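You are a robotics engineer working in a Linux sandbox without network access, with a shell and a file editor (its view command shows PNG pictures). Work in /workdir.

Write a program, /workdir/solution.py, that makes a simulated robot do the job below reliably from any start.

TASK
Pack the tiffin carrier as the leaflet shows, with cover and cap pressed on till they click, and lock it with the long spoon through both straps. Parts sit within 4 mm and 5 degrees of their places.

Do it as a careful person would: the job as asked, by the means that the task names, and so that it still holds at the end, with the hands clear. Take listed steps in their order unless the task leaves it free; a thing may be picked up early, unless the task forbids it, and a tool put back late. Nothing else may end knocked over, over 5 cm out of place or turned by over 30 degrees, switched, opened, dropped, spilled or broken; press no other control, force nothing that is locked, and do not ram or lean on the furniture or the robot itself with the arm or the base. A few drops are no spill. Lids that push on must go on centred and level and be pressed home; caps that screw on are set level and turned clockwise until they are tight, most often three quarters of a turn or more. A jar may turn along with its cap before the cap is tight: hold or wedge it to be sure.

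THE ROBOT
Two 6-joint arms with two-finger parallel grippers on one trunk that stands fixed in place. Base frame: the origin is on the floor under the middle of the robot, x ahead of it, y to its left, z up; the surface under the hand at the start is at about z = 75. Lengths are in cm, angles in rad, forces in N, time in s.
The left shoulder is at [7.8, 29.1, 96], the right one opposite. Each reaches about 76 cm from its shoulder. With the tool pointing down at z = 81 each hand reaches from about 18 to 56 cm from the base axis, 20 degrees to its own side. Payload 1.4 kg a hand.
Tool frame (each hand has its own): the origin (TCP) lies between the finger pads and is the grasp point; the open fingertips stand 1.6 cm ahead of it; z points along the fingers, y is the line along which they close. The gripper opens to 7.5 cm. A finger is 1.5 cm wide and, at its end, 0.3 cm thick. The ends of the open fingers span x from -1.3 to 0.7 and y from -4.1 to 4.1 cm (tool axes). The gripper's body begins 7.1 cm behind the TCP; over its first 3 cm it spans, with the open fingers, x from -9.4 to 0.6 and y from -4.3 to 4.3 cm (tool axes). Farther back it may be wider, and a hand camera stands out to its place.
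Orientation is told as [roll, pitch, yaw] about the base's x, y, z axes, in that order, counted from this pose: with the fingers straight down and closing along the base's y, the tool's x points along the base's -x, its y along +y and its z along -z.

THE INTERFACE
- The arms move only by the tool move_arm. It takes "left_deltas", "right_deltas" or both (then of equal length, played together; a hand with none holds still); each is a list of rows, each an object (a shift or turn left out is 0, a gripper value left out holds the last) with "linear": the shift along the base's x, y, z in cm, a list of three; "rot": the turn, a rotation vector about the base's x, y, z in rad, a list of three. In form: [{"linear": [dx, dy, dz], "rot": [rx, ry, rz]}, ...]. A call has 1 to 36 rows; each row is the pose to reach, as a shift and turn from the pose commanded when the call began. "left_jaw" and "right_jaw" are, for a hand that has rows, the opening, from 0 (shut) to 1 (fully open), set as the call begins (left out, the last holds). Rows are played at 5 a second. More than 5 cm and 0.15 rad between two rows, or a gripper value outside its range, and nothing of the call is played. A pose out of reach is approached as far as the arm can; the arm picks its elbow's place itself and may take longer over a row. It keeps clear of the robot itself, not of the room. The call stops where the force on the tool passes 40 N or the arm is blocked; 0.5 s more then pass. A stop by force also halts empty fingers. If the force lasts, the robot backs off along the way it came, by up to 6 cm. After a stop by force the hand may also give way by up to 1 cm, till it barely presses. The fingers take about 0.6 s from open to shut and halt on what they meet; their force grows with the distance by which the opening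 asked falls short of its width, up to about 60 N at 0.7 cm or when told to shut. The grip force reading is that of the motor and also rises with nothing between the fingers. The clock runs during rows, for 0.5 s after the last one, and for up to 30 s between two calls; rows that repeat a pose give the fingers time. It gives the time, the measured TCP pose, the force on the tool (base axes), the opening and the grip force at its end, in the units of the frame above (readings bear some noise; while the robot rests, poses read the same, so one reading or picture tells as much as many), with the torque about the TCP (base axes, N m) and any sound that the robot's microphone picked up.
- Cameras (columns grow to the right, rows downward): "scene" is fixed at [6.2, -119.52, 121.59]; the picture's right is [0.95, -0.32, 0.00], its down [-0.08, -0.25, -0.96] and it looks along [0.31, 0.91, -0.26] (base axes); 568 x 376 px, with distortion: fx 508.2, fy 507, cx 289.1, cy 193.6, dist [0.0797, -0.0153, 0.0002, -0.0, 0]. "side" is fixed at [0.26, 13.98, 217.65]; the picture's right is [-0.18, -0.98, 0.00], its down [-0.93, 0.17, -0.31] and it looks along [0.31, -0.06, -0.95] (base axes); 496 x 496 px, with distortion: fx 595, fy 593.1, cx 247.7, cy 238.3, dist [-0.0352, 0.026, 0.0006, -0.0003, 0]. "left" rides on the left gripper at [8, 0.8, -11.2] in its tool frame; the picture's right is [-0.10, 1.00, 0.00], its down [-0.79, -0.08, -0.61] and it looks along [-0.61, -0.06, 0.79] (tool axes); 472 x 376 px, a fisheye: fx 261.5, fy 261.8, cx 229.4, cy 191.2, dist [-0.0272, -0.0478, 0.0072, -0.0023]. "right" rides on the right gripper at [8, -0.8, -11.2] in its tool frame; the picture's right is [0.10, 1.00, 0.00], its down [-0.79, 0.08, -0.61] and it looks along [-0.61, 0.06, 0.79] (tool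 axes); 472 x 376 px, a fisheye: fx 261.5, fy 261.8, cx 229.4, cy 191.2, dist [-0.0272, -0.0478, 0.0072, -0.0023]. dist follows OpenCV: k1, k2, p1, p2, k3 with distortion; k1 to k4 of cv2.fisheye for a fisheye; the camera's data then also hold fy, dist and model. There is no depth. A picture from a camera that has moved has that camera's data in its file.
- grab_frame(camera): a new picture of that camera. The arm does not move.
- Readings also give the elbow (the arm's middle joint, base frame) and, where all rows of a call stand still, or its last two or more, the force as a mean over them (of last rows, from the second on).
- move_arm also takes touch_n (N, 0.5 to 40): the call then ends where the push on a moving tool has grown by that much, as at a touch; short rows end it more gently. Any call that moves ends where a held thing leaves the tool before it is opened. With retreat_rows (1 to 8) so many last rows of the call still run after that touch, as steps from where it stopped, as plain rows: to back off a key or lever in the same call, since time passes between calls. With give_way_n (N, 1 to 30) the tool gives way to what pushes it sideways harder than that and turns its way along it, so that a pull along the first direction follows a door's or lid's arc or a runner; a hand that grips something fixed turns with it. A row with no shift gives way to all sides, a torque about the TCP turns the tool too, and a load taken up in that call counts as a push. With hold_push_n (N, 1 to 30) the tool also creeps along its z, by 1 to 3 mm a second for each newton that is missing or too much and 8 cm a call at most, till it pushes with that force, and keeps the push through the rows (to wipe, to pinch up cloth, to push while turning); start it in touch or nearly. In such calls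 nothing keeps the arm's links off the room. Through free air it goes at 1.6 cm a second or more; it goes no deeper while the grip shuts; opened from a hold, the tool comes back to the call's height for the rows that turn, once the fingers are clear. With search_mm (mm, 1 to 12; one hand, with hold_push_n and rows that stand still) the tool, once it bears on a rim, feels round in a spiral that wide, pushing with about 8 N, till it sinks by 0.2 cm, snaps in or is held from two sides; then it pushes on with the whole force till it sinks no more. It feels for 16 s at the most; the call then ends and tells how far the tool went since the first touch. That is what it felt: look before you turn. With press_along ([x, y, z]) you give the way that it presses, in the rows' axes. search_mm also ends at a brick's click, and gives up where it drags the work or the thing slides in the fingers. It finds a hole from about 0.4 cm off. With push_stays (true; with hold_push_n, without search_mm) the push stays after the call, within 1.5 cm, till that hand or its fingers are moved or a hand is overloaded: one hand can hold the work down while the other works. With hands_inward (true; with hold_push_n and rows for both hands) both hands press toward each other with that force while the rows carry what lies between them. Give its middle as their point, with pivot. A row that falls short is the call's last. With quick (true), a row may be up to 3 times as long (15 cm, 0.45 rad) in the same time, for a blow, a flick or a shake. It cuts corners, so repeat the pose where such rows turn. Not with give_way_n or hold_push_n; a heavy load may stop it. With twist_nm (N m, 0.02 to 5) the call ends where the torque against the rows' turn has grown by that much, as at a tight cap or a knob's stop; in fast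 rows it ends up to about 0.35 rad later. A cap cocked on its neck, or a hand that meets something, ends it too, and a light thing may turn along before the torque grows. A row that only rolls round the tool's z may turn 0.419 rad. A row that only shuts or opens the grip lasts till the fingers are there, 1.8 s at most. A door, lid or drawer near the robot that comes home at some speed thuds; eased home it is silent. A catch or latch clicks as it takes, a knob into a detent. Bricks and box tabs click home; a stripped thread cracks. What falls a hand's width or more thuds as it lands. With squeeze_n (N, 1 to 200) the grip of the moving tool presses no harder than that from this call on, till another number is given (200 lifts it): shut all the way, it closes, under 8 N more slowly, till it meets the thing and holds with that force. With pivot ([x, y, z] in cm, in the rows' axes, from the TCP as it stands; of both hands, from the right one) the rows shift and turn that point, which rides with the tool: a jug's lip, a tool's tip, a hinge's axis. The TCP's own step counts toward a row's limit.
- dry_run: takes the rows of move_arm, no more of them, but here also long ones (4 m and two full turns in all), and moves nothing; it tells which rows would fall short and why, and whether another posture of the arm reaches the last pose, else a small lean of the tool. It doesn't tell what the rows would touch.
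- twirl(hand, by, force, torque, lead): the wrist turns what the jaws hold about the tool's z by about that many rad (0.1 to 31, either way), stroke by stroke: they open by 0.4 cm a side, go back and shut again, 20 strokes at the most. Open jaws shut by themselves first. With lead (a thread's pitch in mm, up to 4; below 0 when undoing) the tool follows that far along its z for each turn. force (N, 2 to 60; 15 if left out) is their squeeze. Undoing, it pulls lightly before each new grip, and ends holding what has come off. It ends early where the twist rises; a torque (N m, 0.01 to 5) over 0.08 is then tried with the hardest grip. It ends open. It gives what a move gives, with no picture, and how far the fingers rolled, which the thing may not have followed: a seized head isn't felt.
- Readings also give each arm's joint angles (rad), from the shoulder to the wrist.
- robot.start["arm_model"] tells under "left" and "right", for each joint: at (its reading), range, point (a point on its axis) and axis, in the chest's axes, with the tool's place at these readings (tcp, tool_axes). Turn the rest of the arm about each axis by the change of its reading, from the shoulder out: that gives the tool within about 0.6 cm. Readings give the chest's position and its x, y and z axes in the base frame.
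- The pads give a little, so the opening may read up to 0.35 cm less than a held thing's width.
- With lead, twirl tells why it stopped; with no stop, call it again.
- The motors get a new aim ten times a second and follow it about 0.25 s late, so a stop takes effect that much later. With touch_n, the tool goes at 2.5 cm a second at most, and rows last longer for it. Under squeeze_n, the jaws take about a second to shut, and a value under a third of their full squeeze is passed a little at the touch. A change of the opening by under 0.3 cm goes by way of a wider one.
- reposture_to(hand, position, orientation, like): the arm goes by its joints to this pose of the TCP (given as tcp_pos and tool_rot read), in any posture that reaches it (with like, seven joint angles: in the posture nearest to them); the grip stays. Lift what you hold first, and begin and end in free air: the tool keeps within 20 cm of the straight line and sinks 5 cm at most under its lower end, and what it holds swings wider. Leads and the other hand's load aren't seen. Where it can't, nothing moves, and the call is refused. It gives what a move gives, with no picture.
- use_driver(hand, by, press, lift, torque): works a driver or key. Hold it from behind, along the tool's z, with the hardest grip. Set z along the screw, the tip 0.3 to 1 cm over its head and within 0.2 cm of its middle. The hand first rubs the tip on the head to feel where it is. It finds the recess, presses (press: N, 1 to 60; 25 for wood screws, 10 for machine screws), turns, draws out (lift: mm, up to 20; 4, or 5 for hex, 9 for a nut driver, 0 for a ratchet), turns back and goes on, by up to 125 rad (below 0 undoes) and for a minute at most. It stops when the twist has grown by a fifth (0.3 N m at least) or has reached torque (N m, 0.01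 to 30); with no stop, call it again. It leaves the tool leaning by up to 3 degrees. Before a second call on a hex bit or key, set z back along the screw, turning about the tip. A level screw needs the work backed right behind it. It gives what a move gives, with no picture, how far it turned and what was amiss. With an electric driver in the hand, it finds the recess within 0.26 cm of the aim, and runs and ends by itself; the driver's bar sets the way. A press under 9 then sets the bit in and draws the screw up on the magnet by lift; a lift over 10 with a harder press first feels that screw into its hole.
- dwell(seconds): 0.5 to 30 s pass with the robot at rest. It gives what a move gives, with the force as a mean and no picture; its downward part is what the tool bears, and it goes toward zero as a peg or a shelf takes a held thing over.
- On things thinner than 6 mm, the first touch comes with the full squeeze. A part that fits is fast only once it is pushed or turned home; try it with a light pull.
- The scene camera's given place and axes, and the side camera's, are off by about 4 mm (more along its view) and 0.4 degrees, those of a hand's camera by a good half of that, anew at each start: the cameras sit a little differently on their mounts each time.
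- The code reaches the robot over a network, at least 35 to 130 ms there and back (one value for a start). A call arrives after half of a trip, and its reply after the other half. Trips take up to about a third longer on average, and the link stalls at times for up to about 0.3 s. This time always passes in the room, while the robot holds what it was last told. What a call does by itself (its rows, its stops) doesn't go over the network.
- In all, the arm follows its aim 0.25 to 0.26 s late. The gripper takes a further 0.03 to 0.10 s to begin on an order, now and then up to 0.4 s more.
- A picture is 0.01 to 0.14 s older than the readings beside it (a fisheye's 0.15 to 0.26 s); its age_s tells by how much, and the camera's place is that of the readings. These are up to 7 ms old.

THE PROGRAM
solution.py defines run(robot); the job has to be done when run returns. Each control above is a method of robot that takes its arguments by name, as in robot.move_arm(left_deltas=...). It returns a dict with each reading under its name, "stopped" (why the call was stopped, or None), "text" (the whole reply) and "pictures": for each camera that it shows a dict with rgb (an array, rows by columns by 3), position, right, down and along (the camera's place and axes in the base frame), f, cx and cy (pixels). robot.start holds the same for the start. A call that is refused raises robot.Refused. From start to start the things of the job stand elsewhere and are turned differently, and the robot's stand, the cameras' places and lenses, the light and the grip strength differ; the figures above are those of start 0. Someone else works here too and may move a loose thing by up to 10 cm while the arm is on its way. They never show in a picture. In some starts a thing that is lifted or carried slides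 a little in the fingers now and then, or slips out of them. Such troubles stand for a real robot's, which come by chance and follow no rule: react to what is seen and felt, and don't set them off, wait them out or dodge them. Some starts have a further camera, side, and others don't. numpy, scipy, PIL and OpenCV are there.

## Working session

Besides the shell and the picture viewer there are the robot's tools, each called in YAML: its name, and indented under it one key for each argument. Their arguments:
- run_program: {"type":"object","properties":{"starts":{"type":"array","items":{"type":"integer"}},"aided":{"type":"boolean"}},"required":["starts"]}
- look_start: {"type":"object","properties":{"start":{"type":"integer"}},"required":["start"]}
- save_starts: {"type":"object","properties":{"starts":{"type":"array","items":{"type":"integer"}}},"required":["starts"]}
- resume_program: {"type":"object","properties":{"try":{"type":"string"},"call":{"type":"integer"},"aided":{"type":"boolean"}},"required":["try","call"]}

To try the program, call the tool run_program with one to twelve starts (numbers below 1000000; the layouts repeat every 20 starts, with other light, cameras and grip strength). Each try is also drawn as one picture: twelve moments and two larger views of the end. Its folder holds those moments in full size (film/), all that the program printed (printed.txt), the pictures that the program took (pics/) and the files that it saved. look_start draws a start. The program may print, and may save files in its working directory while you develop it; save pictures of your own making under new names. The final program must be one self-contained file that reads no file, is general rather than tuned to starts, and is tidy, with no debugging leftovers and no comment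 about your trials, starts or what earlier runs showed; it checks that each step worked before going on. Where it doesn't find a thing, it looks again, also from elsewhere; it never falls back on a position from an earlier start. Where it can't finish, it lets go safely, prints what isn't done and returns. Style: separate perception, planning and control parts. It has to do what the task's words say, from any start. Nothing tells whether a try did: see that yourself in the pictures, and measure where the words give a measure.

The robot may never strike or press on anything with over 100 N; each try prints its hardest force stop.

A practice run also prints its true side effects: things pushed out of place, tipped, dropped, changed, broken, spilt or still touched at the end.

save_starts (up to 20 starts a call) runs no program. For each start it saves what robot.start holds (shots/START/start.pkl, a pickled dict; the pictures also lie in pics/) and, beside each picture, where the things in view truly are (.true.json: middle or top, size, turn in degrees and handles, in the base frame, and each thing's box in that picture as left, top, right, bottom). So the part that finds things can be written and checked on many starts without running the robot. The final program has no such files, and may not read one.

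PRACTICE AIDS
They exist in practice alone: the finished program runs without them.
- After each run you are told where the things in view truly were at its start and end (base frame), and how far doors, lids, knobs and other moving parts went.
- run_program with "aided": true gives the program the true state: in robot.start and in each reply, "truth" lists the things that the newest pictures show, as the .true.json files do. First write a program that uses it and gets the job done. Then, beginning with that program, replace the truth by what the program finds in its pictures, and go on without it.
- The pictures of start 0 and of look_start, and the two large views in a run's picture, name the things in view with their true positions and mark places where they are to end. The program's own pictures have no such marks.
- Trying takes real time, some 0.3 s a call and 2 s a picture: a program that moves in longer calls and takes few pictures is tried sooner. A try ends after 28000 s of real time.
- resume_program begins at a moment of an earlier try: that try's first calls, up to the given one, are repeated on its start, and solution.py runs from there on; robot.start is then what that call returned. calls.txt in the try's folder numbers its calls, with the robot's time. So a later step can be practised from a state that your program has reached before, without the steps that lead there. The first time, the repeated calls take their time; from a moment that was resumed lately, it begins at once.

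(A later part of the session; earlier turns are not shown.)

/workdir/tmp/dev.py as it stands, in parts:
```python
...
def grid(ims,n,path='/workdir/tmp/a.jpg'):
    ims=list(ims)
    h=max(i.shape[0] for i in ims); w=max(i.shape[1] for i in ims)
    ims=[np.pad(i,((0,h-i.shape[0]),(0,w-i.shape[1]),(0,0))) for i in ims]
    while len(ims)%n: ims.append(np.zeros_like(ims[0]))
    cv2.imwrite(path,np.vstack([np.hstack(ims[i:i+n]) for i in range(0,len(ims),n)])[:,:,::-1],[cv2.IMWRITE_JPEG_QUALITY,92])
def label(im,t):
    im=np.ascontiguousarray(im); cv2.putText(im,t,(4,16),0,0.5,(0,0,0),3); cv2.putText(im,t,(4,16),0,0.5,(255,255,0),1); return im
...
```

```bash
cd /workdir; for s in 25 30; do echo "--- $s"; awk '/== pick cap/{f=1} f' runs/027_start$s/calls.log | cut -c1-200 | head -60 | grep -v "^\[ck" | tail -45 | cut -c1-170; done
```

```text
--- 25
305 look l  cap 0.95/47/3 board2 0.91/23/2
   held [ 0.1  -0.06  0.07 -0.03 -0.01  0.01]
307 move l 19  [54.99, 21.83, 89.06] [1.1, 0.3, 0.1] 3.74  
308 move l 19  [36.12, -2.52, 94.24] [1.1, -0.7, -0.3] 3.74  
309 look l  cap 0.95/46/1 bread 0.84/216/4 frame 0.91/92/3 pot 0.93/51/2 board1 0.87/63/4 lid 0.90/109/0 rice 0.62/32/1 spoon 0.95/101/0
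       cap [ 0.36 -0.19  5.84  0.75 -0.95  0.04] sd [0.13 0.06 0.06 1.14 1.06 7.15] 
310 move l 11  [36.49, -2.14, 91.64] [-0.1, 0.0, 0.8] 0.0 [ 0.71  0.25  1.93  0.26  1.2  -0.44] ['stopped in row 11 (left hand): the held thing left the tool; the command
!! TROUBLE stopped in row 11 (left hand): the held thing left the tool; the commanded pose is now the measured one
311 repo l 0 {'hand': 'left', 'position': [36.49, -2.14, 91.64], 'orientation': [0.023, -0.773, -1.298], 'like': [0.714, 0.253, 0.0, 1.934, 0.262, 1.196, -0.438]} [36.49,
312 move l 4 {'left_jaw': 0.0} [36.49, -2.15, 91.64] [0.0, -0.1, 0.0] 0.0  
313 move l 4 {'left_jaw': 0.2} [36.48, -2.15, 91.64] [0.4, -0.7, -0.2] 1.5  
314 move l 9  [36.44, -2.06, 94.11] [-0.3, -0.2, -0.7] 1.5  
315 move r 4 {'right_jaw': 0.2} [23.94, -45.83, 103.74] [-0.8, 0.2, 1.0] 1.53  
317 move l 27  [24.59, 46.24, 103.42] [0.9, 0.4, -0.1] 1.5  
319 move r 24  [34.52, -4.45, 94.68] [-1.9, -1.8, -0.1] 1.53  
322 move r 17  [34.38, -1.84, 94.96] [-1.6, -1.8, -0.5] 1.53  
== find cap False 
325 move r 19  [35.98, -4.25, 94.81] [1.6, 0.7, -0.1] 1.53  
326 move r 19  [37.44, -6.34, 94.87] [-0.7, -0.2, -1.5] 1.53  
== find cap False 
329 move r 26  [23.98, -45.51, 103.24] [1.1, -0.6, 1.5] 1.53  
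331 move l 31  [33.82, -3.7, 94.97] [-0.5, 0.2, 0.6] 1.5  
== find cap False 
334 move l 17  [35.01, -1.13, 95.03] [1.0, -1.3, 0.5] 1.5  
== find cap False 
337 move l 18  [37.7, -0.73, 95.04] [0.4, 0.4, -0.2] 1.5  
== find cap False 
340 move l 28  [24.46, 46.29, 103.31] [0.9, 0.3, 1.4] 1.5  
341 move r 5  [23.86, -45.69, 103.01] [-1.6, 0.8, -0.9] 1.53  
342 move l 26  [27.04, 5.35, 102.33] [0.0, 0.9, -1.3] 1.5  
344 move l 12  [35.03, 9.77, 102.45] [1.3, -1.8, 1.5] 1.5  
346 move l 12  [26.34, 19.76, 103.2] [1.1, 0.4, 0.1] 1.5  
348 move l 19  [36.57, 38.07, 102.36] [0.4, -0.7, 0.5] 1.5  
350 move l 13  [24.55, 46.33, 103.04] [0.3, -1.3, -0.9] 1.5  
352 move r 5  [23.98, -45.67, 103.12] [-0.9, -0.2, -0.1] 1.53  
354 move r 13  [36.05, -37.83, 101.95] [1.0, 0.3, 0.5] 1.53  
356 move r 19  [26.24, -19.9, 102.97] [0.6, -0.5, -0.4] 1.53  
358 move r 12  [35.14, -9.9, 102.11] [-0.9, 0.1, 0.4] 1.53  
360 move r 12  [27.05, -6.19, 102.25] [-0.1, -1.5, -0.3] 1.53  
== find cap False 
== find cap False 
!! TROUBLE the cap was not found
362 move l 4 {'left_jaw': 0.2} [24.59, 46.39, 103.11] [-0.6, -1.8, -0.1] 1.5  
363 move r 4 {'right_jaw': 0.20400000000000001} [27.06, -6.16, 102.27] [-0.5, -0.7, -1.4] 1.53  
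365 move r 11  [34.66, -4.62, 95.04] [-0.2, 0.8, 1.4] 1.53  
--- 30
   held [ 0.12  0.03 -0.02  0.01  0.01 -0.01]
316 move l 30  [41.04, -11.65, 93.22] [-0.5, 1.5, 0.1] 3.95  
317 look l  cap 0.92/52/0 bread 0.83/210/1 frame 0.90/61/2 pot 0.93/65/2 board2 0.79/43/1 lid 0.88/204/0 rice 0.78/46/0
       cap [ 0.1   0.02  5.86  0.85  0.51 -0.04] sd [0.08 0.08 0.06 1.14 1.1  8.77] 
318 move l 14  [41.34, -11.57, 91.24] [0.6, -1.2, 0.0] 3.95  
319 look l  cap 0.94/52/1 bread 0.83/158/1 frame 0.91/80/3 pot 0.91/50/1 board1 0.80/20/3 board2 0.78/37/1 lid 0.80/209/0 dal 0.55/29/0 rice 0.79/57/0
       cap [ 0.24  0.07  3.85  0.37 -1.33  0.13] sd [0.07 0.07 0.05 0.94 0.86 8.76] 
320 move l 12  [41.47, -11.32, 88.5] [-0.5, 0.2, 1.0] 3.95  
321 look l  cap 0.71/30/0 bread 0.84/157/1 frame 0.90/130/1 board1 0.86/24/2 board2 0.76/40/1 lid 0.91/205/1 dal 0.63/46/1 rice 0.85/110/1
       cap [ 0.02  0.2   1.17  0.26 -0.16  0.53] sd [0.06 0.06 0.05 0.89 0.8  8.76] 
322 move l 6  [41.24, -11.14, 88.28] [1.3, -0.3, 0.6] 3.95  
323 move l 6  [41.12, -11.11, 88.4] [-1.1, 0.0, -0.2] 3.95  
324 move l 6  [41.36, -11.32, 88.22] [-0.2, 0.6, 0.6] 3.95  
325 move l 6  [41.27, -11.34, 88.52] [0.0, 0.5, -0.7] 3.95  
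326 look l  cap 0.82/29/0 bread 0.82/154/1 frame 0.89/130/1 board1 0.85/24/3 board2 0.76/40/1 lid 0.86/201/0 dal 0.65/46/4 rice 0.86/110/1
       cap [ 0.05  0.05  1.16  0.03 -1.11  0.  ] sd [0.06 0.06 0.05 0.87 0.76 8.76] 
327 move l 6  [41.27, -11.26, 88.41] [-0.6, 0.0, -0.2] 3.95  
328 move l 6  [41.23, -11.43, 88.38] [-0.9, 1.2, -0.4] 3.95  
329 move l 6  [41.2, -11.36, 88.32] [-0.2, 0.6, 0.0] 3.95  
330 look l  cap 0.91/24/0 bread 0.84/168/2 frame 0.88/134/1 board1 0.83/23/3 board2 0.77/39/1 lid 0.87/197/0 dal 0.67/48/4 rice 0.87/110/2
       cap [-0.    0.04  0.94  0.24  0.06 -2.15] sd [0.06 0.05 0.05 0.85 0.73 8.76] 
331 move l 6  [41.23, -11.22, 88.24] [0.3, -0.5, 0.1] 3.95  
332 move l 6  [41.15, -11.36, 88.49] [-1.0, 1.1, -1.2] 3.95  
333 look l  cap* 0.90/30/2 bread 0.80/160/2 frame 0.90/134/2 board1 0.87/23/2 board2 0.80/40/1 lid 0.87/201/1 dal 0.65/46/4 rice 0.85/111/1
       cap [-0.56 -0.77  1.41  4.43  1.49 -4.18] sd [ 0.23  0.26  0.17  2.32  1.89 21.3 ] 
334 move l 18  [42.05, -12.08, 88.04] [-1.3, 1.3, 1.9] 3.95  
335 look l  cap 0.86/32/1 bread 0.83/160/1 frame 0.91/117/2 board1 0.80/22/1 board2 0.76/39/0 lid 0.87/197/0 dal 0.62/41/1 rice 0.85/98/1
       cap [ 0.06 -0.04  1.06  2.51 -0.33 -0.57] sd [ 0.17  0.2   0.13  1.76  1.5  21.32] 
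336 move l 9  [42.13, -12.01, 88.13] [-1.9, 2.8, 0.2] 3.95  
337 look l  cap 0.86/35/0 bread 0.83/155/1 frame 0.92/123/3 board1 0.83/23/0 board2 0.80/40/0 lid 0.88/204/0 dal 0.62/42/2 rice 0.83/97/1
       cap [ 0.05  0.09  1.1   0.82 -0.37  0.24] sd [ 0.14  0.16  0.1   1.4   1.25 21.32] 
338 move l 6  [42.29, -12.04, 88.23] [-0.7, 1.4, 0.1] 3.95  
339 move l 6  [42.19, -12.02, 88.23] [0.0, -0.3, -0.2] 3.95  
340 look l  cap 0.82/35/1 bread 0.82/154/1 frame 0.92/123/1 board1 0.92/23/0 board2 0.78/42/0 lid 0.88/208/0 dal 0.64/40/2 rice 0.83/96/1
       cap [ 0.    0.08  1.17  0.46 -0.27 -0.24] sd [ 0.12  0.14  0.09  1.22  1.11 21.32] 
341 move l 6  [42.15, -11.89, 88.14] [-0.4, 0.9, 0.0] 3.95  
342 move l 6  [42.26, -12.12, 88.23] [0.6, -0.5, -0.4] 3.95  
343 move l 6  [42.18, -12.02, 88.21] [-1.5, 1.4, -0.8] 3.95  
344 look l  cap* 0.86/36/0 bread 0.85/153/0 frame 0.93/124/2 board1 0.88/23/0 board2 0.76/42/0 lid 0.90/208/0 dal 0.63/41/2 rice 0.82/97/1
       cap [-0.06  0.05  1.13  2.39 -1.98 -0.3 ] sd [ 0.15  0.17  0.12  1.81  1.68 22.21] 
345 move l 6  [42.3, -12.06, 88.28] [0.1, 0.0, 0.2] 3.95  
346 move l 6  [42.17, -12.17, 88.22] [-1.7, 1.8, -0.6] 3.95  
347 move l 6  [42.3, -12.08, 88.23] [-0.2, -1.2, 0.3] 3.95  
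348 move l 6  [42.19, -11.95, 88.16] [-0.7, 0.3, -0.4] 3.95  
349 move l 6  [42.25, -12.07, 88.24] [0.1, 0.1, -0.1] 3.95  
```

```bash
cd /workdir; awk '/^349 /{f=1} f' runs/027_start30/calls.log | cut -c1-170 | head -42 | grep -v "^\[ck"; ls runs/027_start25/pics | awk 'NR>95 && NR<112' | tr '\n' ' '; ls runs/027_start30/pics | awk 'NR>105 && NR<125' | tr '\n' ' '; tail -3 runs/027_start25/calls.txt; grep -n "^32[0-7] " runs/027_start25/calls.txt | cut -c1-150
```

```text
349 move l 6  [42.25, -12.07, 88.24] [0.1, 0.1, -0.1] 3.95  
350 move l 6  [42.19, -12.05, 88.21] [0.0, -1.1, 0.1] 3.95  
351 look l  cap* 0.88/31/1 bread 0.83/162/2 frame 0.93/125/1 board1 0.87/23/0 board2 0.79/40/0 lid 0.88/207/1 dal 0.62/42/2 rice 0.83/95/0
       cap [ 0.46  0.71  0.85 -5.26 -1.96  3.  ] sd [ 0.22  0.26  0.14  1.84  1.84 29.84] 
352 move l 29  [41.97, -12.1, 88.01] [2.2, -1.2, 1.3] 3.95  
353 look l  cap 0.89/25/0 bread 0.85/154/2 frame 0.92/117/4 board1 0.85/22/1 board2 0.78/40/0 lid 0.87/190/1 dal 0.63/36/1 rice 0.85/99/1
       cap [ 0.53  0.84  0.75  3.   -2.42  0.41] sd [ 0.19  0.22  0.12  1.7   1.51 29.86] 
354 move l 8  [40.7, -11.38, 88.19] [1.3, -0.7, -0.2] 3.95  
355 look l  bread 0.80/159/2 frame 0.90/142/1 board1 0.84/25/2 board2 0.78/38/1 lid 0.89/197/0 dal 0.64/55/3 rice 0.85/109/2
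!! TROUBLE the cap is not seen in the hand
356 move l 4 {'left_jaw': 0.0} [40.69, -11.39, 88.2] [1.4, -0.9, 0.2] 3.95  
357 move l 22  [40.62, -11.49, 93.04] [-1.3, 1.1, 0.0] 3.95  
358 move r 4 {'right_jaw': 0.584} [23.75, -46.61, 103.48] [0.0, 0.5, 0.5] 4.38  
359 look l  cap 0.93/53/2 bread 0.82/181/1 frame 0.88/67/1 pot 0.92/62/2 board1 0.85/21/0 board2 0.80/40/1 lid 0.87/206/0 dal 0.54/25/0 rice 0.76/50/0
       cap [ 0.01 -0.45  5.56 -2.41 -0.84  0.  ] sd [ 0.09  0.08  0.06  1.04  0.91 29.86] 
360 move l 14  [40.96, -11.47, 90.63] [1.1, -0.3, 0.1] 3.95  
361 look l  cap 0.91/53/1 bread 0.83/145/1 frame 0.91/100/1 pot 0.93/44/1 board1 0.86/23/1 board2 0.83/37/0 lid 0.87/209/0 dal 0.60/37/1 rice 0.85/92/0
       cap [-0.05 -0.12  3.2  -0.49  1.12  0.06] sd [ 0.06  0.06  0.05  0.88  0.76 29.86] 
362 move l 13  [41.11, -11.44, 88.8] [-0.6, -0.4, 0.4] 3.95  
363 look l  cap 0.87/29/1 bread 0.83/142/1 frame 0.91/129/1 board1 0.85/23/1 board2 0.80/43/1 lid 0.83/208/1 dal 0.63/46/2 rice 0.86/110/1
       cap [ 0.11 -0.1   1.4   0.29  0.34 -0.96] sd [ 0.06  0.06  0.05  0.84  0.71 29.86] 
364 move l 6  [41.3, -11.06, 88.07] [-0.3, 0.2, -0.6] 3.95  
365 move l 6  [41.33, -11.41, 88.49] [-0.5, 1.0, 0.1] 3.95  
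366 move l 6  [41.13, -11.57, 88.3] [1.1, -0.4, 0.7] 3.95  
367 move l 6  [41.48, -11.5, 88.66] [-0.8, 0.3, 0.1] 3.95  
368 move l 6  [41.07, -11.2, 88.26] [-1.2, 2.1, -0.7] 3.95  
369 move l 6  [41.28, -11.43, 88.37] [0.4, -0.3, 0.9] 3.95  
370 move l 6  [41.29, -11.52, 88.6] [-0.1, 0.1, 0.1] 3.92  
371 move l 6  [41.05, -11.34, 88.3] [-0.8, 1.6, 0.4] 3.92  
372 move l 6  [41.34, -11.32, 88.44] [-0.3, 1.1, -0.9] 3.92  
373 move l 6  [41.11, -11.3, 88.29] [-1.3, 1.4, 0.8] 3.92  
374 look l  cap 0.88/22/0 bread 0.80/161/1 frame 0.90/136/1 board1 0.85/23/1 board2 0.77/38/0 lid 0.89/197/0 dal 0.63/51/3 rice 0.87/112/1
       cap [-0.05 -0.08  0.86 -0.35 -0.32 -1.98] sd [ 0.06  0.06  0.05  0.83  0.69 29.86] 
375 move l 6  [41.08, -11.35, 88.35] [-0.2, -0.2, -0.9] 3.92  
376 move l 6  [41.24, -11.39, 88.43] [-0.3, -0.4, 0.6] 3.92  
377 look l  cap* 0.91/27/1 bread 0.81/150/1 frame 0.89/135/1 board1 0.84/22/1 board2 0.80/41/0 lid 0.85/197/0 dal 0.67/47/5 rice 0.87/102/1
       cap [-0.48 -0.56  1.32  3.39  2.67 -5.27] sd [ 0.24  0.28  0.17  2.51  1.83 35.6 ] 
378 move l 6  [42.14, -12.08, 88.78] [-0.3, 0.8, 0.4] 0.0 [0.84 0.81 1.12 0.64 1.53 0.1 ] ['stopped in row 6 (left hand): the held thing left the tool; the commanded pose
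!! TROUBLE stopped in row 6 (left hand): the held thing left the tool; the commanded pose is now the measured one
379 repo l 0 {'hand': 'left', 'position': [42.14, -12.08, 88.78], 'orientation': [-0.101, -0.569, -0.724], 'like': [0.841, 0.805, 0.0, 1.124, 0.637, 1.532, 0.098]} [42.24
165_left.png 167_left.json 167_left.png 169_left.json 169_left.png 172_left.json 172_left.png 174_left.json 174_left.png 177_left.json 177_left.png 181_left.json 181_left.png 183_left.json 183_left.png 190_right.json 174_right.png 177_right.json 177_right.png 179_right.json 179_right.png 188_right.json 188_right.png 194_right.json 194_right.png 196_right.json 196_right.png 199_right.json 199_right.png 201_right.json 201_right.png 203_right.json 203_right.png 205_right.json 205_right.png 698 1390.8 s dry_run
699 1397.7 s move_arm
700 1397.8 s grab_frame
320:320 642.0 s grab_frame
321:321 642.2 s dry_run
322:322 646.3 s move_arm
323:323 646.4 s grab_frame
324:324 647.0 s dry_run
325:325 651.4 s move_arm
326:326 655.8 s move_arm
327:327 656.0 s grab_frame
```

```bash
cd /workdir/tmp; cat > pv.py <<'E'
"""pv.py RUN:call[:cx,cy,r] ... raw pictures of any grab call"""
from dev import *
ims=[]; size=int(os.environ.get('S',520))
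for a in sys.argv[1:]:
    run,n,*c=a.split(':'); f=glob.glob(f'/workdir/runs/{run}/pics/%03d_*.png'%int(n))[0]
    im=cv2.imread(f)[::-1,::-1,::-1]
    if c: x,y,r=map(int,c[0].split(',')); im=im[max(y-r,0):y+r,max(x-r,0):x+r]
    s=size/max(im.shape[:2]); ims.append(label(cv2.resize(im,None,fx=s,fy=s,interpolation=cv2.INTER_CUBIC),a))
grid(ims,min(len(ims),int(os.environ.get('C',3))))
E
ls ../runs/027_start25/pics | grep png | awk -F_ '$1>305 && $1<345' | tr '\n' ' '; ls ../runs/027_start30/pics | grep png| awk -F_ '$1>375 && $1<415' | tr '\n' ' '; awk '/^379 /{f=1} f' ../runs/027_start30/calls.log | cut -c1-150 | head -32 | grep -v "^\[ck"
```

```text
307_left.png 309_left.png 314_left.png 317_left.png 319_left.png 321_left.png 325_left.png 327_left.png 329_left.png 331_left.png 333_left.png 337_left.png 339_left.png 377_left.png 379_left.png 382_left.png 386_left.png 394_left.png 396_left.png 398_left.png 402_left.png 404_left.png 406_left.png 379 repo l 0 {'hand': 'left', 'position': [42.14, -12.08, 88.78], 'orientation': [-0.101, -0.569, -0.724], 'like': [0.841, 0.805, 0.0, 1.124, 0.637, 1
380 move l 4 {'left_jaw': 0.0} [42.25, -12.1, 88.79] [-1.0, -0.7, -0.2] 0.0  
381 move l 4 {'left_jaw': 0.2} [42.26, -12.09, 88.79] [0.7, -0.5, 0.6] 1.5  
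382 move l 14  [42.24, -12.06, 93.1] [-1.3, 0.8, 0.1] 1.5  
383 move r 4 {'right_jaw': 0.584} [23.74, -46.59, 103.49] [1.1, 0.1, -0.1] 4.38  
385 move l 30  [24.48, 45.1, 103.14] [1.0, -0.1, -0.3] 1.5  
387 move r 22  [41.64, -12.72, 95.11] [-0.4, 0.2, 0.1] 4.38  
390 move r 15  [42.31, -12.44, 95.08] [-0.5, 0.3, -0.5] 4.38  
== find cap True [ 41.42 -14.96  86.11]
== pick cap right 2.8 final
393 move r 17 {'right_jaw': 0.8266666666666667} [41.41, -17.44, 94.08] [2.3, -0.8, -0.5] 6.17  
394 look r  cap 0.86/70/7 board1 0.98/89/0 board2 0.96/54/4 dal 0.31/96/1 rice 0.78/125/19 bread 0.84/209/26 pot 0.87/46/13 frame 0.89/175/4 spoon 0.9
395 move r 10  [41.29, -15.75, 89.53] [-0.2, -0.2, 0.6] 6.17  
396 look r  cap 0.86/65/7 board1 0.97/79/1 board2 0.94/44/4 dal 0.41/93/4 rice 0.82/115/3 bread 0.82/183/13 pot 0.91/37/6 frame 0.92/189/5 spoon 0.92/
397 move r 6  [41.5, -16.04, 89.36] [0.1, -0.4, 1.0] 6.17  
398 move r 6  [41.57, -15.99, 88.85] [0.1, 0.7, 0.4] 6.17  
399 move r 8  [41.39, -15.45, 88.09] [-0.6, 0.1, 0.7] 6.17  
400 move r 4 {'right_jaw': 0.0} [41.12, -15.93, 87.49] [-0.3, -0.6, 0.0] 0.3  
!! TROUBLE the fingers missed the cap
401 move l 4 {'left_jaw': 0.2} [24.38, 45.09, 103.16] [1.1, 0.5, 0.7] 1.5  
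402 move r 4 {'right_jaw': 0.2} [41.14, -15.54, 87.63] [-0.5, -0.5, -0.2] 1.5  
403 move r 16  [41.06, -15.34, 93.54] [-0.1, 0.3, -1.4] 1.5  
405 move r 16  [41.34, -13.78, 95.12] [-1.6, -1.1, -0.1] 1.5  
408 move r 15  [41.22, -14.07, 95.06] [1.7, 0.5, 0.1] 1.5  
== find cap False 
411 move r 26  [41.45, -14.14, 95.08] [-0.7, -0.1, -1.0] 1.5  
== find cap False 
414 move r 28  [24.45, -46.62, 103.26] [1.3, -0.7, -0.1] 1.5  
416 move l 21  [44.39, 18.44, 98.67] [-1.3, 0.1, -1.3] 1.5  
417 move l 21  [34.22, -12.28, 91.92] [-0.3, -0.4, 0.1] 1.5  
== find cap False 
```

```bash
cd /workdir/tmp; cat >> dev.py <<'E'
def pic_path(run,call):
    grabs=[int(l.split()[0]) for l in open(f'/workdir/runs/{run}/calls.txt') if 'grab_frame' in l]
    fs=[f for f in sorted(glob.glob(f'/workdir/runs/{run}/pics/*.png')) if '/000_' not in f]
    return fs[len(fs)-len(grabs)+grabs.index(call)]
E
sed -i "s|f=glob.glob(f'/workdir/runs/{run}/pics/%03d_\*.png'%int(n))\[0\]|f=pic_path(run,int(n))|" pv.py; python3 pv.py 027_start25:320 027_start25:323 027_start25:332 027_start30:388 027_start30:396 027_start30:406 && echo ok
```

```text
ok
```

View /workdir/tmp/a.jpg

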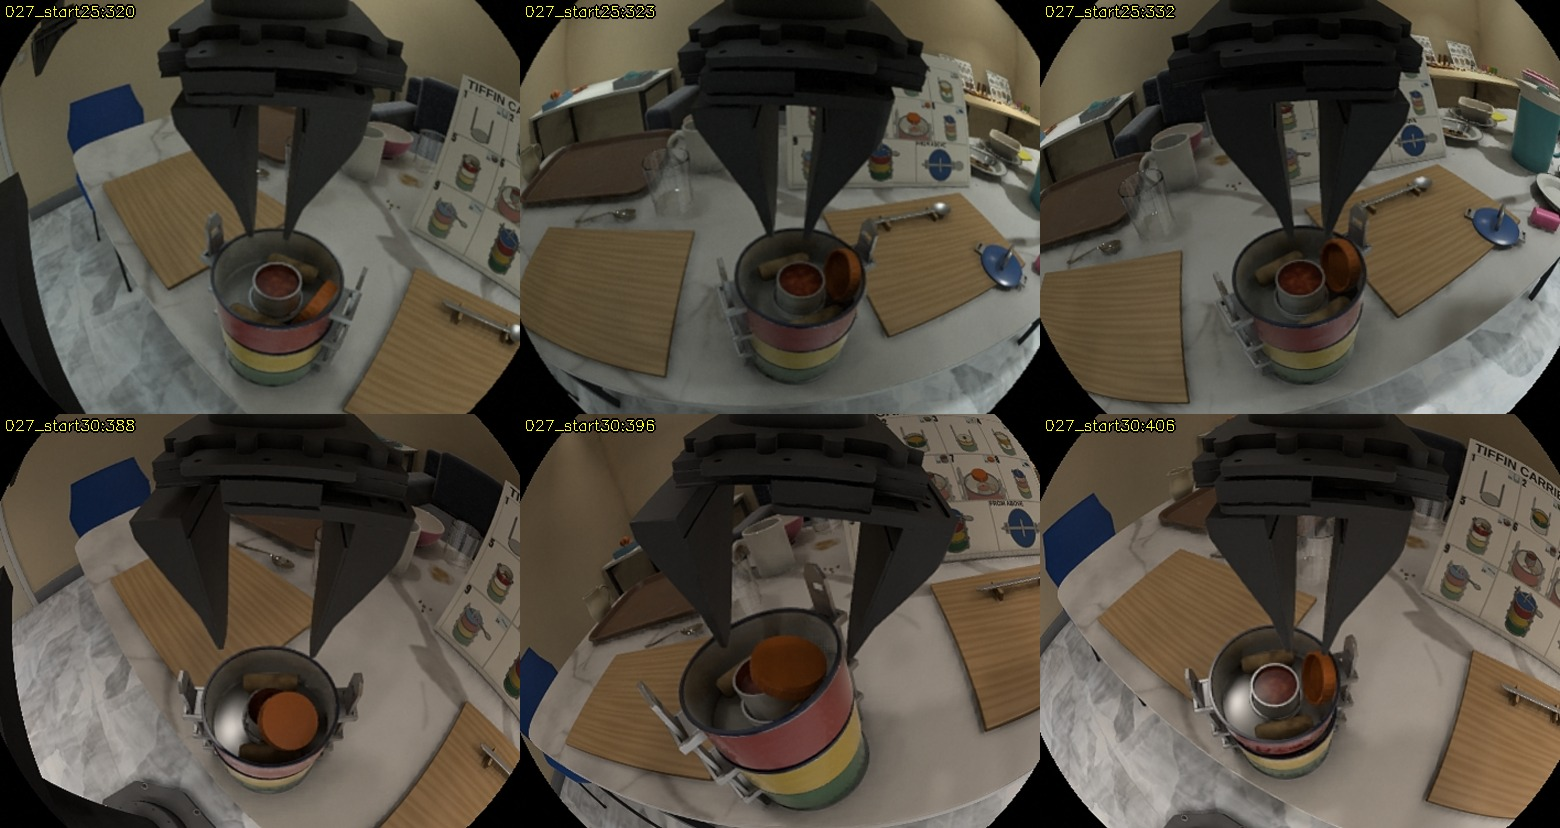

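```bash
cd /workdir; ls runs/025_start24; cat runs/025_start24/printed.txt | head -8; grep -n "left the tool" runs/025_start2[49]/calls.log runs/027_start27/calls.log| cut -c1-120; grep -A14 "left the tool" runs/025_start24/calls.log | cut -c1-130 | head -24; grep grab runs/025_start24/calls.txt | awk '$1>225 && $1<275 {printf "%s ",$1}'; sed -n 10,65p src/b_*; sed -n 99,133p src/b_*
```

```text
calls.log
calls.txt
ck
dbg
film
film.png
pics
printed.txt
solution.py
Taking it up again: stopped in row 8 (left hand): the held thing left the tool; the commanded pose is now the measured one
Taking it up again: the pot was not found
Taking it up again: the pot was not found
Taking it up again: the pot was not found
Taking it up again: the pot was not found
Taking it up again: the pot was not found
Taking it up again: the pot was not found
Taking it up again: the pot was not found
runs/025_start24/calls.log:244:194 move l 27  [53.22, 30.6, 86.53] [-2.7, 0.1, -0.1] 0.0 [-0.01  0.66  1.4   0.71  1.54 
runs/025_start24/calls.log:245:!! TROUBLE stopped in row 8 (left hand): the held thing left the tool; the commanded pose
runs/025_start29/calls.log:460:354 move l 28  [54.77, 30.27, 80.37] [-0.5, 0.6, 0.0] 0.0 [0.1  0.81 1.43 0.63 2.09 1.09]
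runs/025_start29/calls.log:461:!! TROUBLE stopped in row 8 (left hand): the held thing left the tool; the commanded pose
runs/027_start27/calls.log:392:324 move r 9  [49.14, -48.31, 80.04] [-0.2, 0.3, 0.8] 0.0 [-0.37  0.83  1.36  0.81  1.9  
runs/027_start27/calls.log:393:!! TROUBLE stopped in row 9 (right hand): the held thing left the tool; the commanded pos
194 move l 27  [53.22, 30.6, 86.53] [-2.7, 0.1, -0.1] 0.0 [-0.01  0.66  1.4   0.71  1.54 -0.18] ['stopped in row 8 (left hand): th
!! TROUBLE stopped in row 8 (left hand): the held thing left the tool; the commanded pose is now the measured one
[ck 194]
195 repo l 0 {'hand': 'left', 'position': [53.22, 30.6, 86.53], 'orientation': [0.037, -0.365, -0.187], 'like': [-0.009, 0.663, 0.
196 move l 4 {'left_jaw': 0.0} [53.22, 30.55, 86.55] [-0.1, -0.2, 0.6] 0.0  
197 move l 4 {'left_jaw': 0.2} [53.21, 30.54, 86.56] [-0.2, 1.0, 0.7] 1.49  
198 move r 4 {'right_jaw': 0.2} [24.57, -44.87, 103.01] [0.4, -0.3, -0.8] 1.55  
199 move l 11  [50.31, 29.76, 88.39] [-1.6, 1.0, 0.4] 1.49  
201 move l 18  [50.91, 32.53, 88.7] [-1.1, -0.4, -0.1] 1.49  
== find pot False 
203 move l 32  [51.94, 27.89, 88.78] [-2.2, 0.6, 0.0] 1.49  
== find pot False 
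205 move l 29  [23.72, 45.43, 103.34] [1.7, 0.3, 0.6] 1.49  
206 move r 30  [39.64, 13.86, 94.85] [-1.6, -2.2, -0.2] 1.55  
== find pot False 
208 move r 30  [24.81, -45.09, 102.97] [0.8, 0.3, 0.2] 1.55  
227 229 234 236 238 241 245 247 249 251 253 255 257 259 261 263 268 270 272 class Wall:
    """Thin upright tube."""

    def __init__(self, radius, low, high):
        self.radius, self.low, self.high = radius, low, high

    def hides(self, points, eye, margin):
        d = eye - points
        a = (d[:, :2] ** 2).sum(1) + 1e-12
        b = (points[:, :2] * d[:, :2]).sum(1)
        square = b * b - a * ((points[:, :2] ** 2).sum(1) - self.radius ** 2)
        root = np.sqrt(np.maximum(square, 0))
        hit = np.zeros(len(points), bool)
        for t in ((-b - root) / a, (-b + root) / a):
            z = points[:, 2] + t * d[:, 2]
            hit |= (square > 0) & (t > 0.004) & (t < 1) & (z > self.low) & (z < self.high + 2 * margin)
        return hit


class Disc:
    def __init__(self, radius, z):
        self.radius, self.z = radius, z

    def hides(self, points, eye, margin):
        d = eye - points
        t = (self.z - points[:, 2]) / (d[:, 2] + 1e-12)
        at = points[:, :2] + t[:, None] * d[:, :2]
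        return (t > 0.004) & (t < 1) & ((at ** 2).sum(1) < self.radius ** 2)


class Block:
    """Convex solid."""

    def __init__(self, points):
        self.points = np.asarray(points, float)
        self.hull = ConvexHull(self.points)
        self.planes = np.unique(np.round(self.hull.equations, 6), axis=0)

    def hides(self, points, eye, margin):
        start = points @ self.planes[:, :3].T + self.planes[:, 3] - margin
        slope = (eye - points) @ self.planes[:, :3].T + 1e-12
        t = -start / slope
        enter = np.maximum(np.where(slope < 0, t, 0).max(1), 0)
        leave = np.minimum(np.where(slope > 0, t, 1).min(1), 1)
        return enter < leave

    def edges(self):
        """Each sharp edge with the outward normals of its two faces."""
        hull = self.hull
        for i, simplex in enumerate(hull.simplices):
            for k, j in enumerate(hull.neighbors[i]):
                if j > i and hull.equations[i, :3] @ hull.equations[j, :3] < 0.995:
                    a, b = self.points[np.delete(simplex, k)]
                    yield a, b, hull.equations[i, :3], hull.equations[j, :3]


def circle(radius, z, count, side=None, **style):
    """A round edge; with side 'near' or 'far', only the half that faces the eye or not."""
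    out = ring(1, 0, count)
    edges = Edges(ring(radius, z, count), np.cross(Z, out), out, **style)
    if side is None:
        return lambda eye: edges
    sign = 1 if side == 'near' else -1
    return lambda eye: edges[sign * (out @ eye - radius) > 0.03 * np.linalg.norm(eye)]


def wire(points, along, radius, **style):
    """Both outlines of a round wire."""
    def seen(eye):
        out = unit(np.cross(along, eye - points))
        return Edges.join([Edges(points + s * radius * out, along, s * out, **style) for s in (1, -1)])
    return seen


def hoop(radius, z, thickness, count, **style):
    return wire(ring(radius, z, count), np.cross(Z, ring(1, 0, count)), thickness, **style)


def flanks(radius, low, high, count, **style):
    """The two upright outlines of a cylinder."""
    def seen(eye):
        spread = np.arccos(min(1.0, radius / (np.hypot(eye[0], eye[1]) + 1e-9)))
        parts = []
        for a in np.arctan2(eye[1], eye[0]) + np.array([spread, -spread]):
            out = np.array([np.cos(a), np.sin(a), 0])
            points = radius * out + np.linspace(low, high, count)[:, None] * Z
            parts.append(Edges(points, Z, out, **style))
        return Edges.join(parts)[np.full(2 * count, spread > 0.6)]
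    return seen
```

```bash
cd /workdir/tmp; grep grab ../runs/025_start24/calls.txt | awk '$1>195 && $1<230 {printf "%s ",$1}'; python3 pv.py 025_start24:200 025_start24:202 025_start24:204 && echo ok; ls ../runs/025_start24/ck | tr '\n' ' ' | cut -c1-200
```

```text
200 202 204 207 211 213 215 217 219 221 223 225 227 229 ok
021.pkl 036.pkl 043.pkl 055.pkl 082.pkl 094.pkl 114.pkl 126.pkl 152.pkl 162.pkl 179.pkl 193.pkl 194.pkl 229.pkl 263.pkl 297.pkl 331.pkl 365.pkl 399.pkl 433.pkl 467.pkl 501.pkl 535.pkl 569.pkl 603.pkl 
```

View /workdir/tmp/a.jpg

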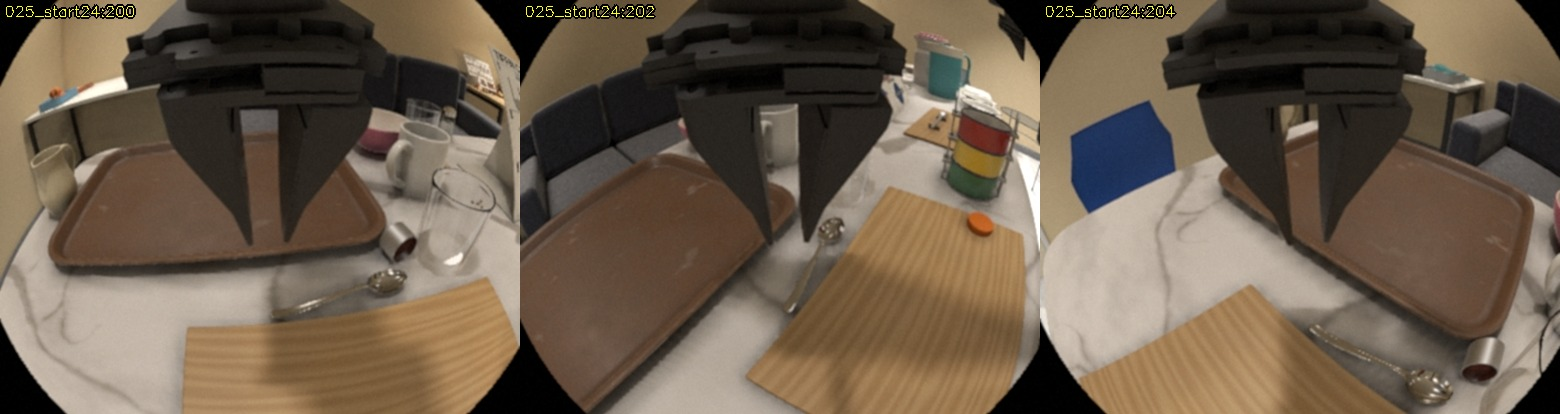

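```bash
cd /workdir/tmp; S=380 C=4 python3 pv.py 027_start25:323:292,248,32 027_start25:332:272,240,32 027_start25:320:285,272,32 027_start30:406:252,238,32 025_start24:200:361,218,28 025_start24:204:402,326,28 027_start25:327:240,250,70 027_start25:335:240,250,70
```

```text
(no output)
```

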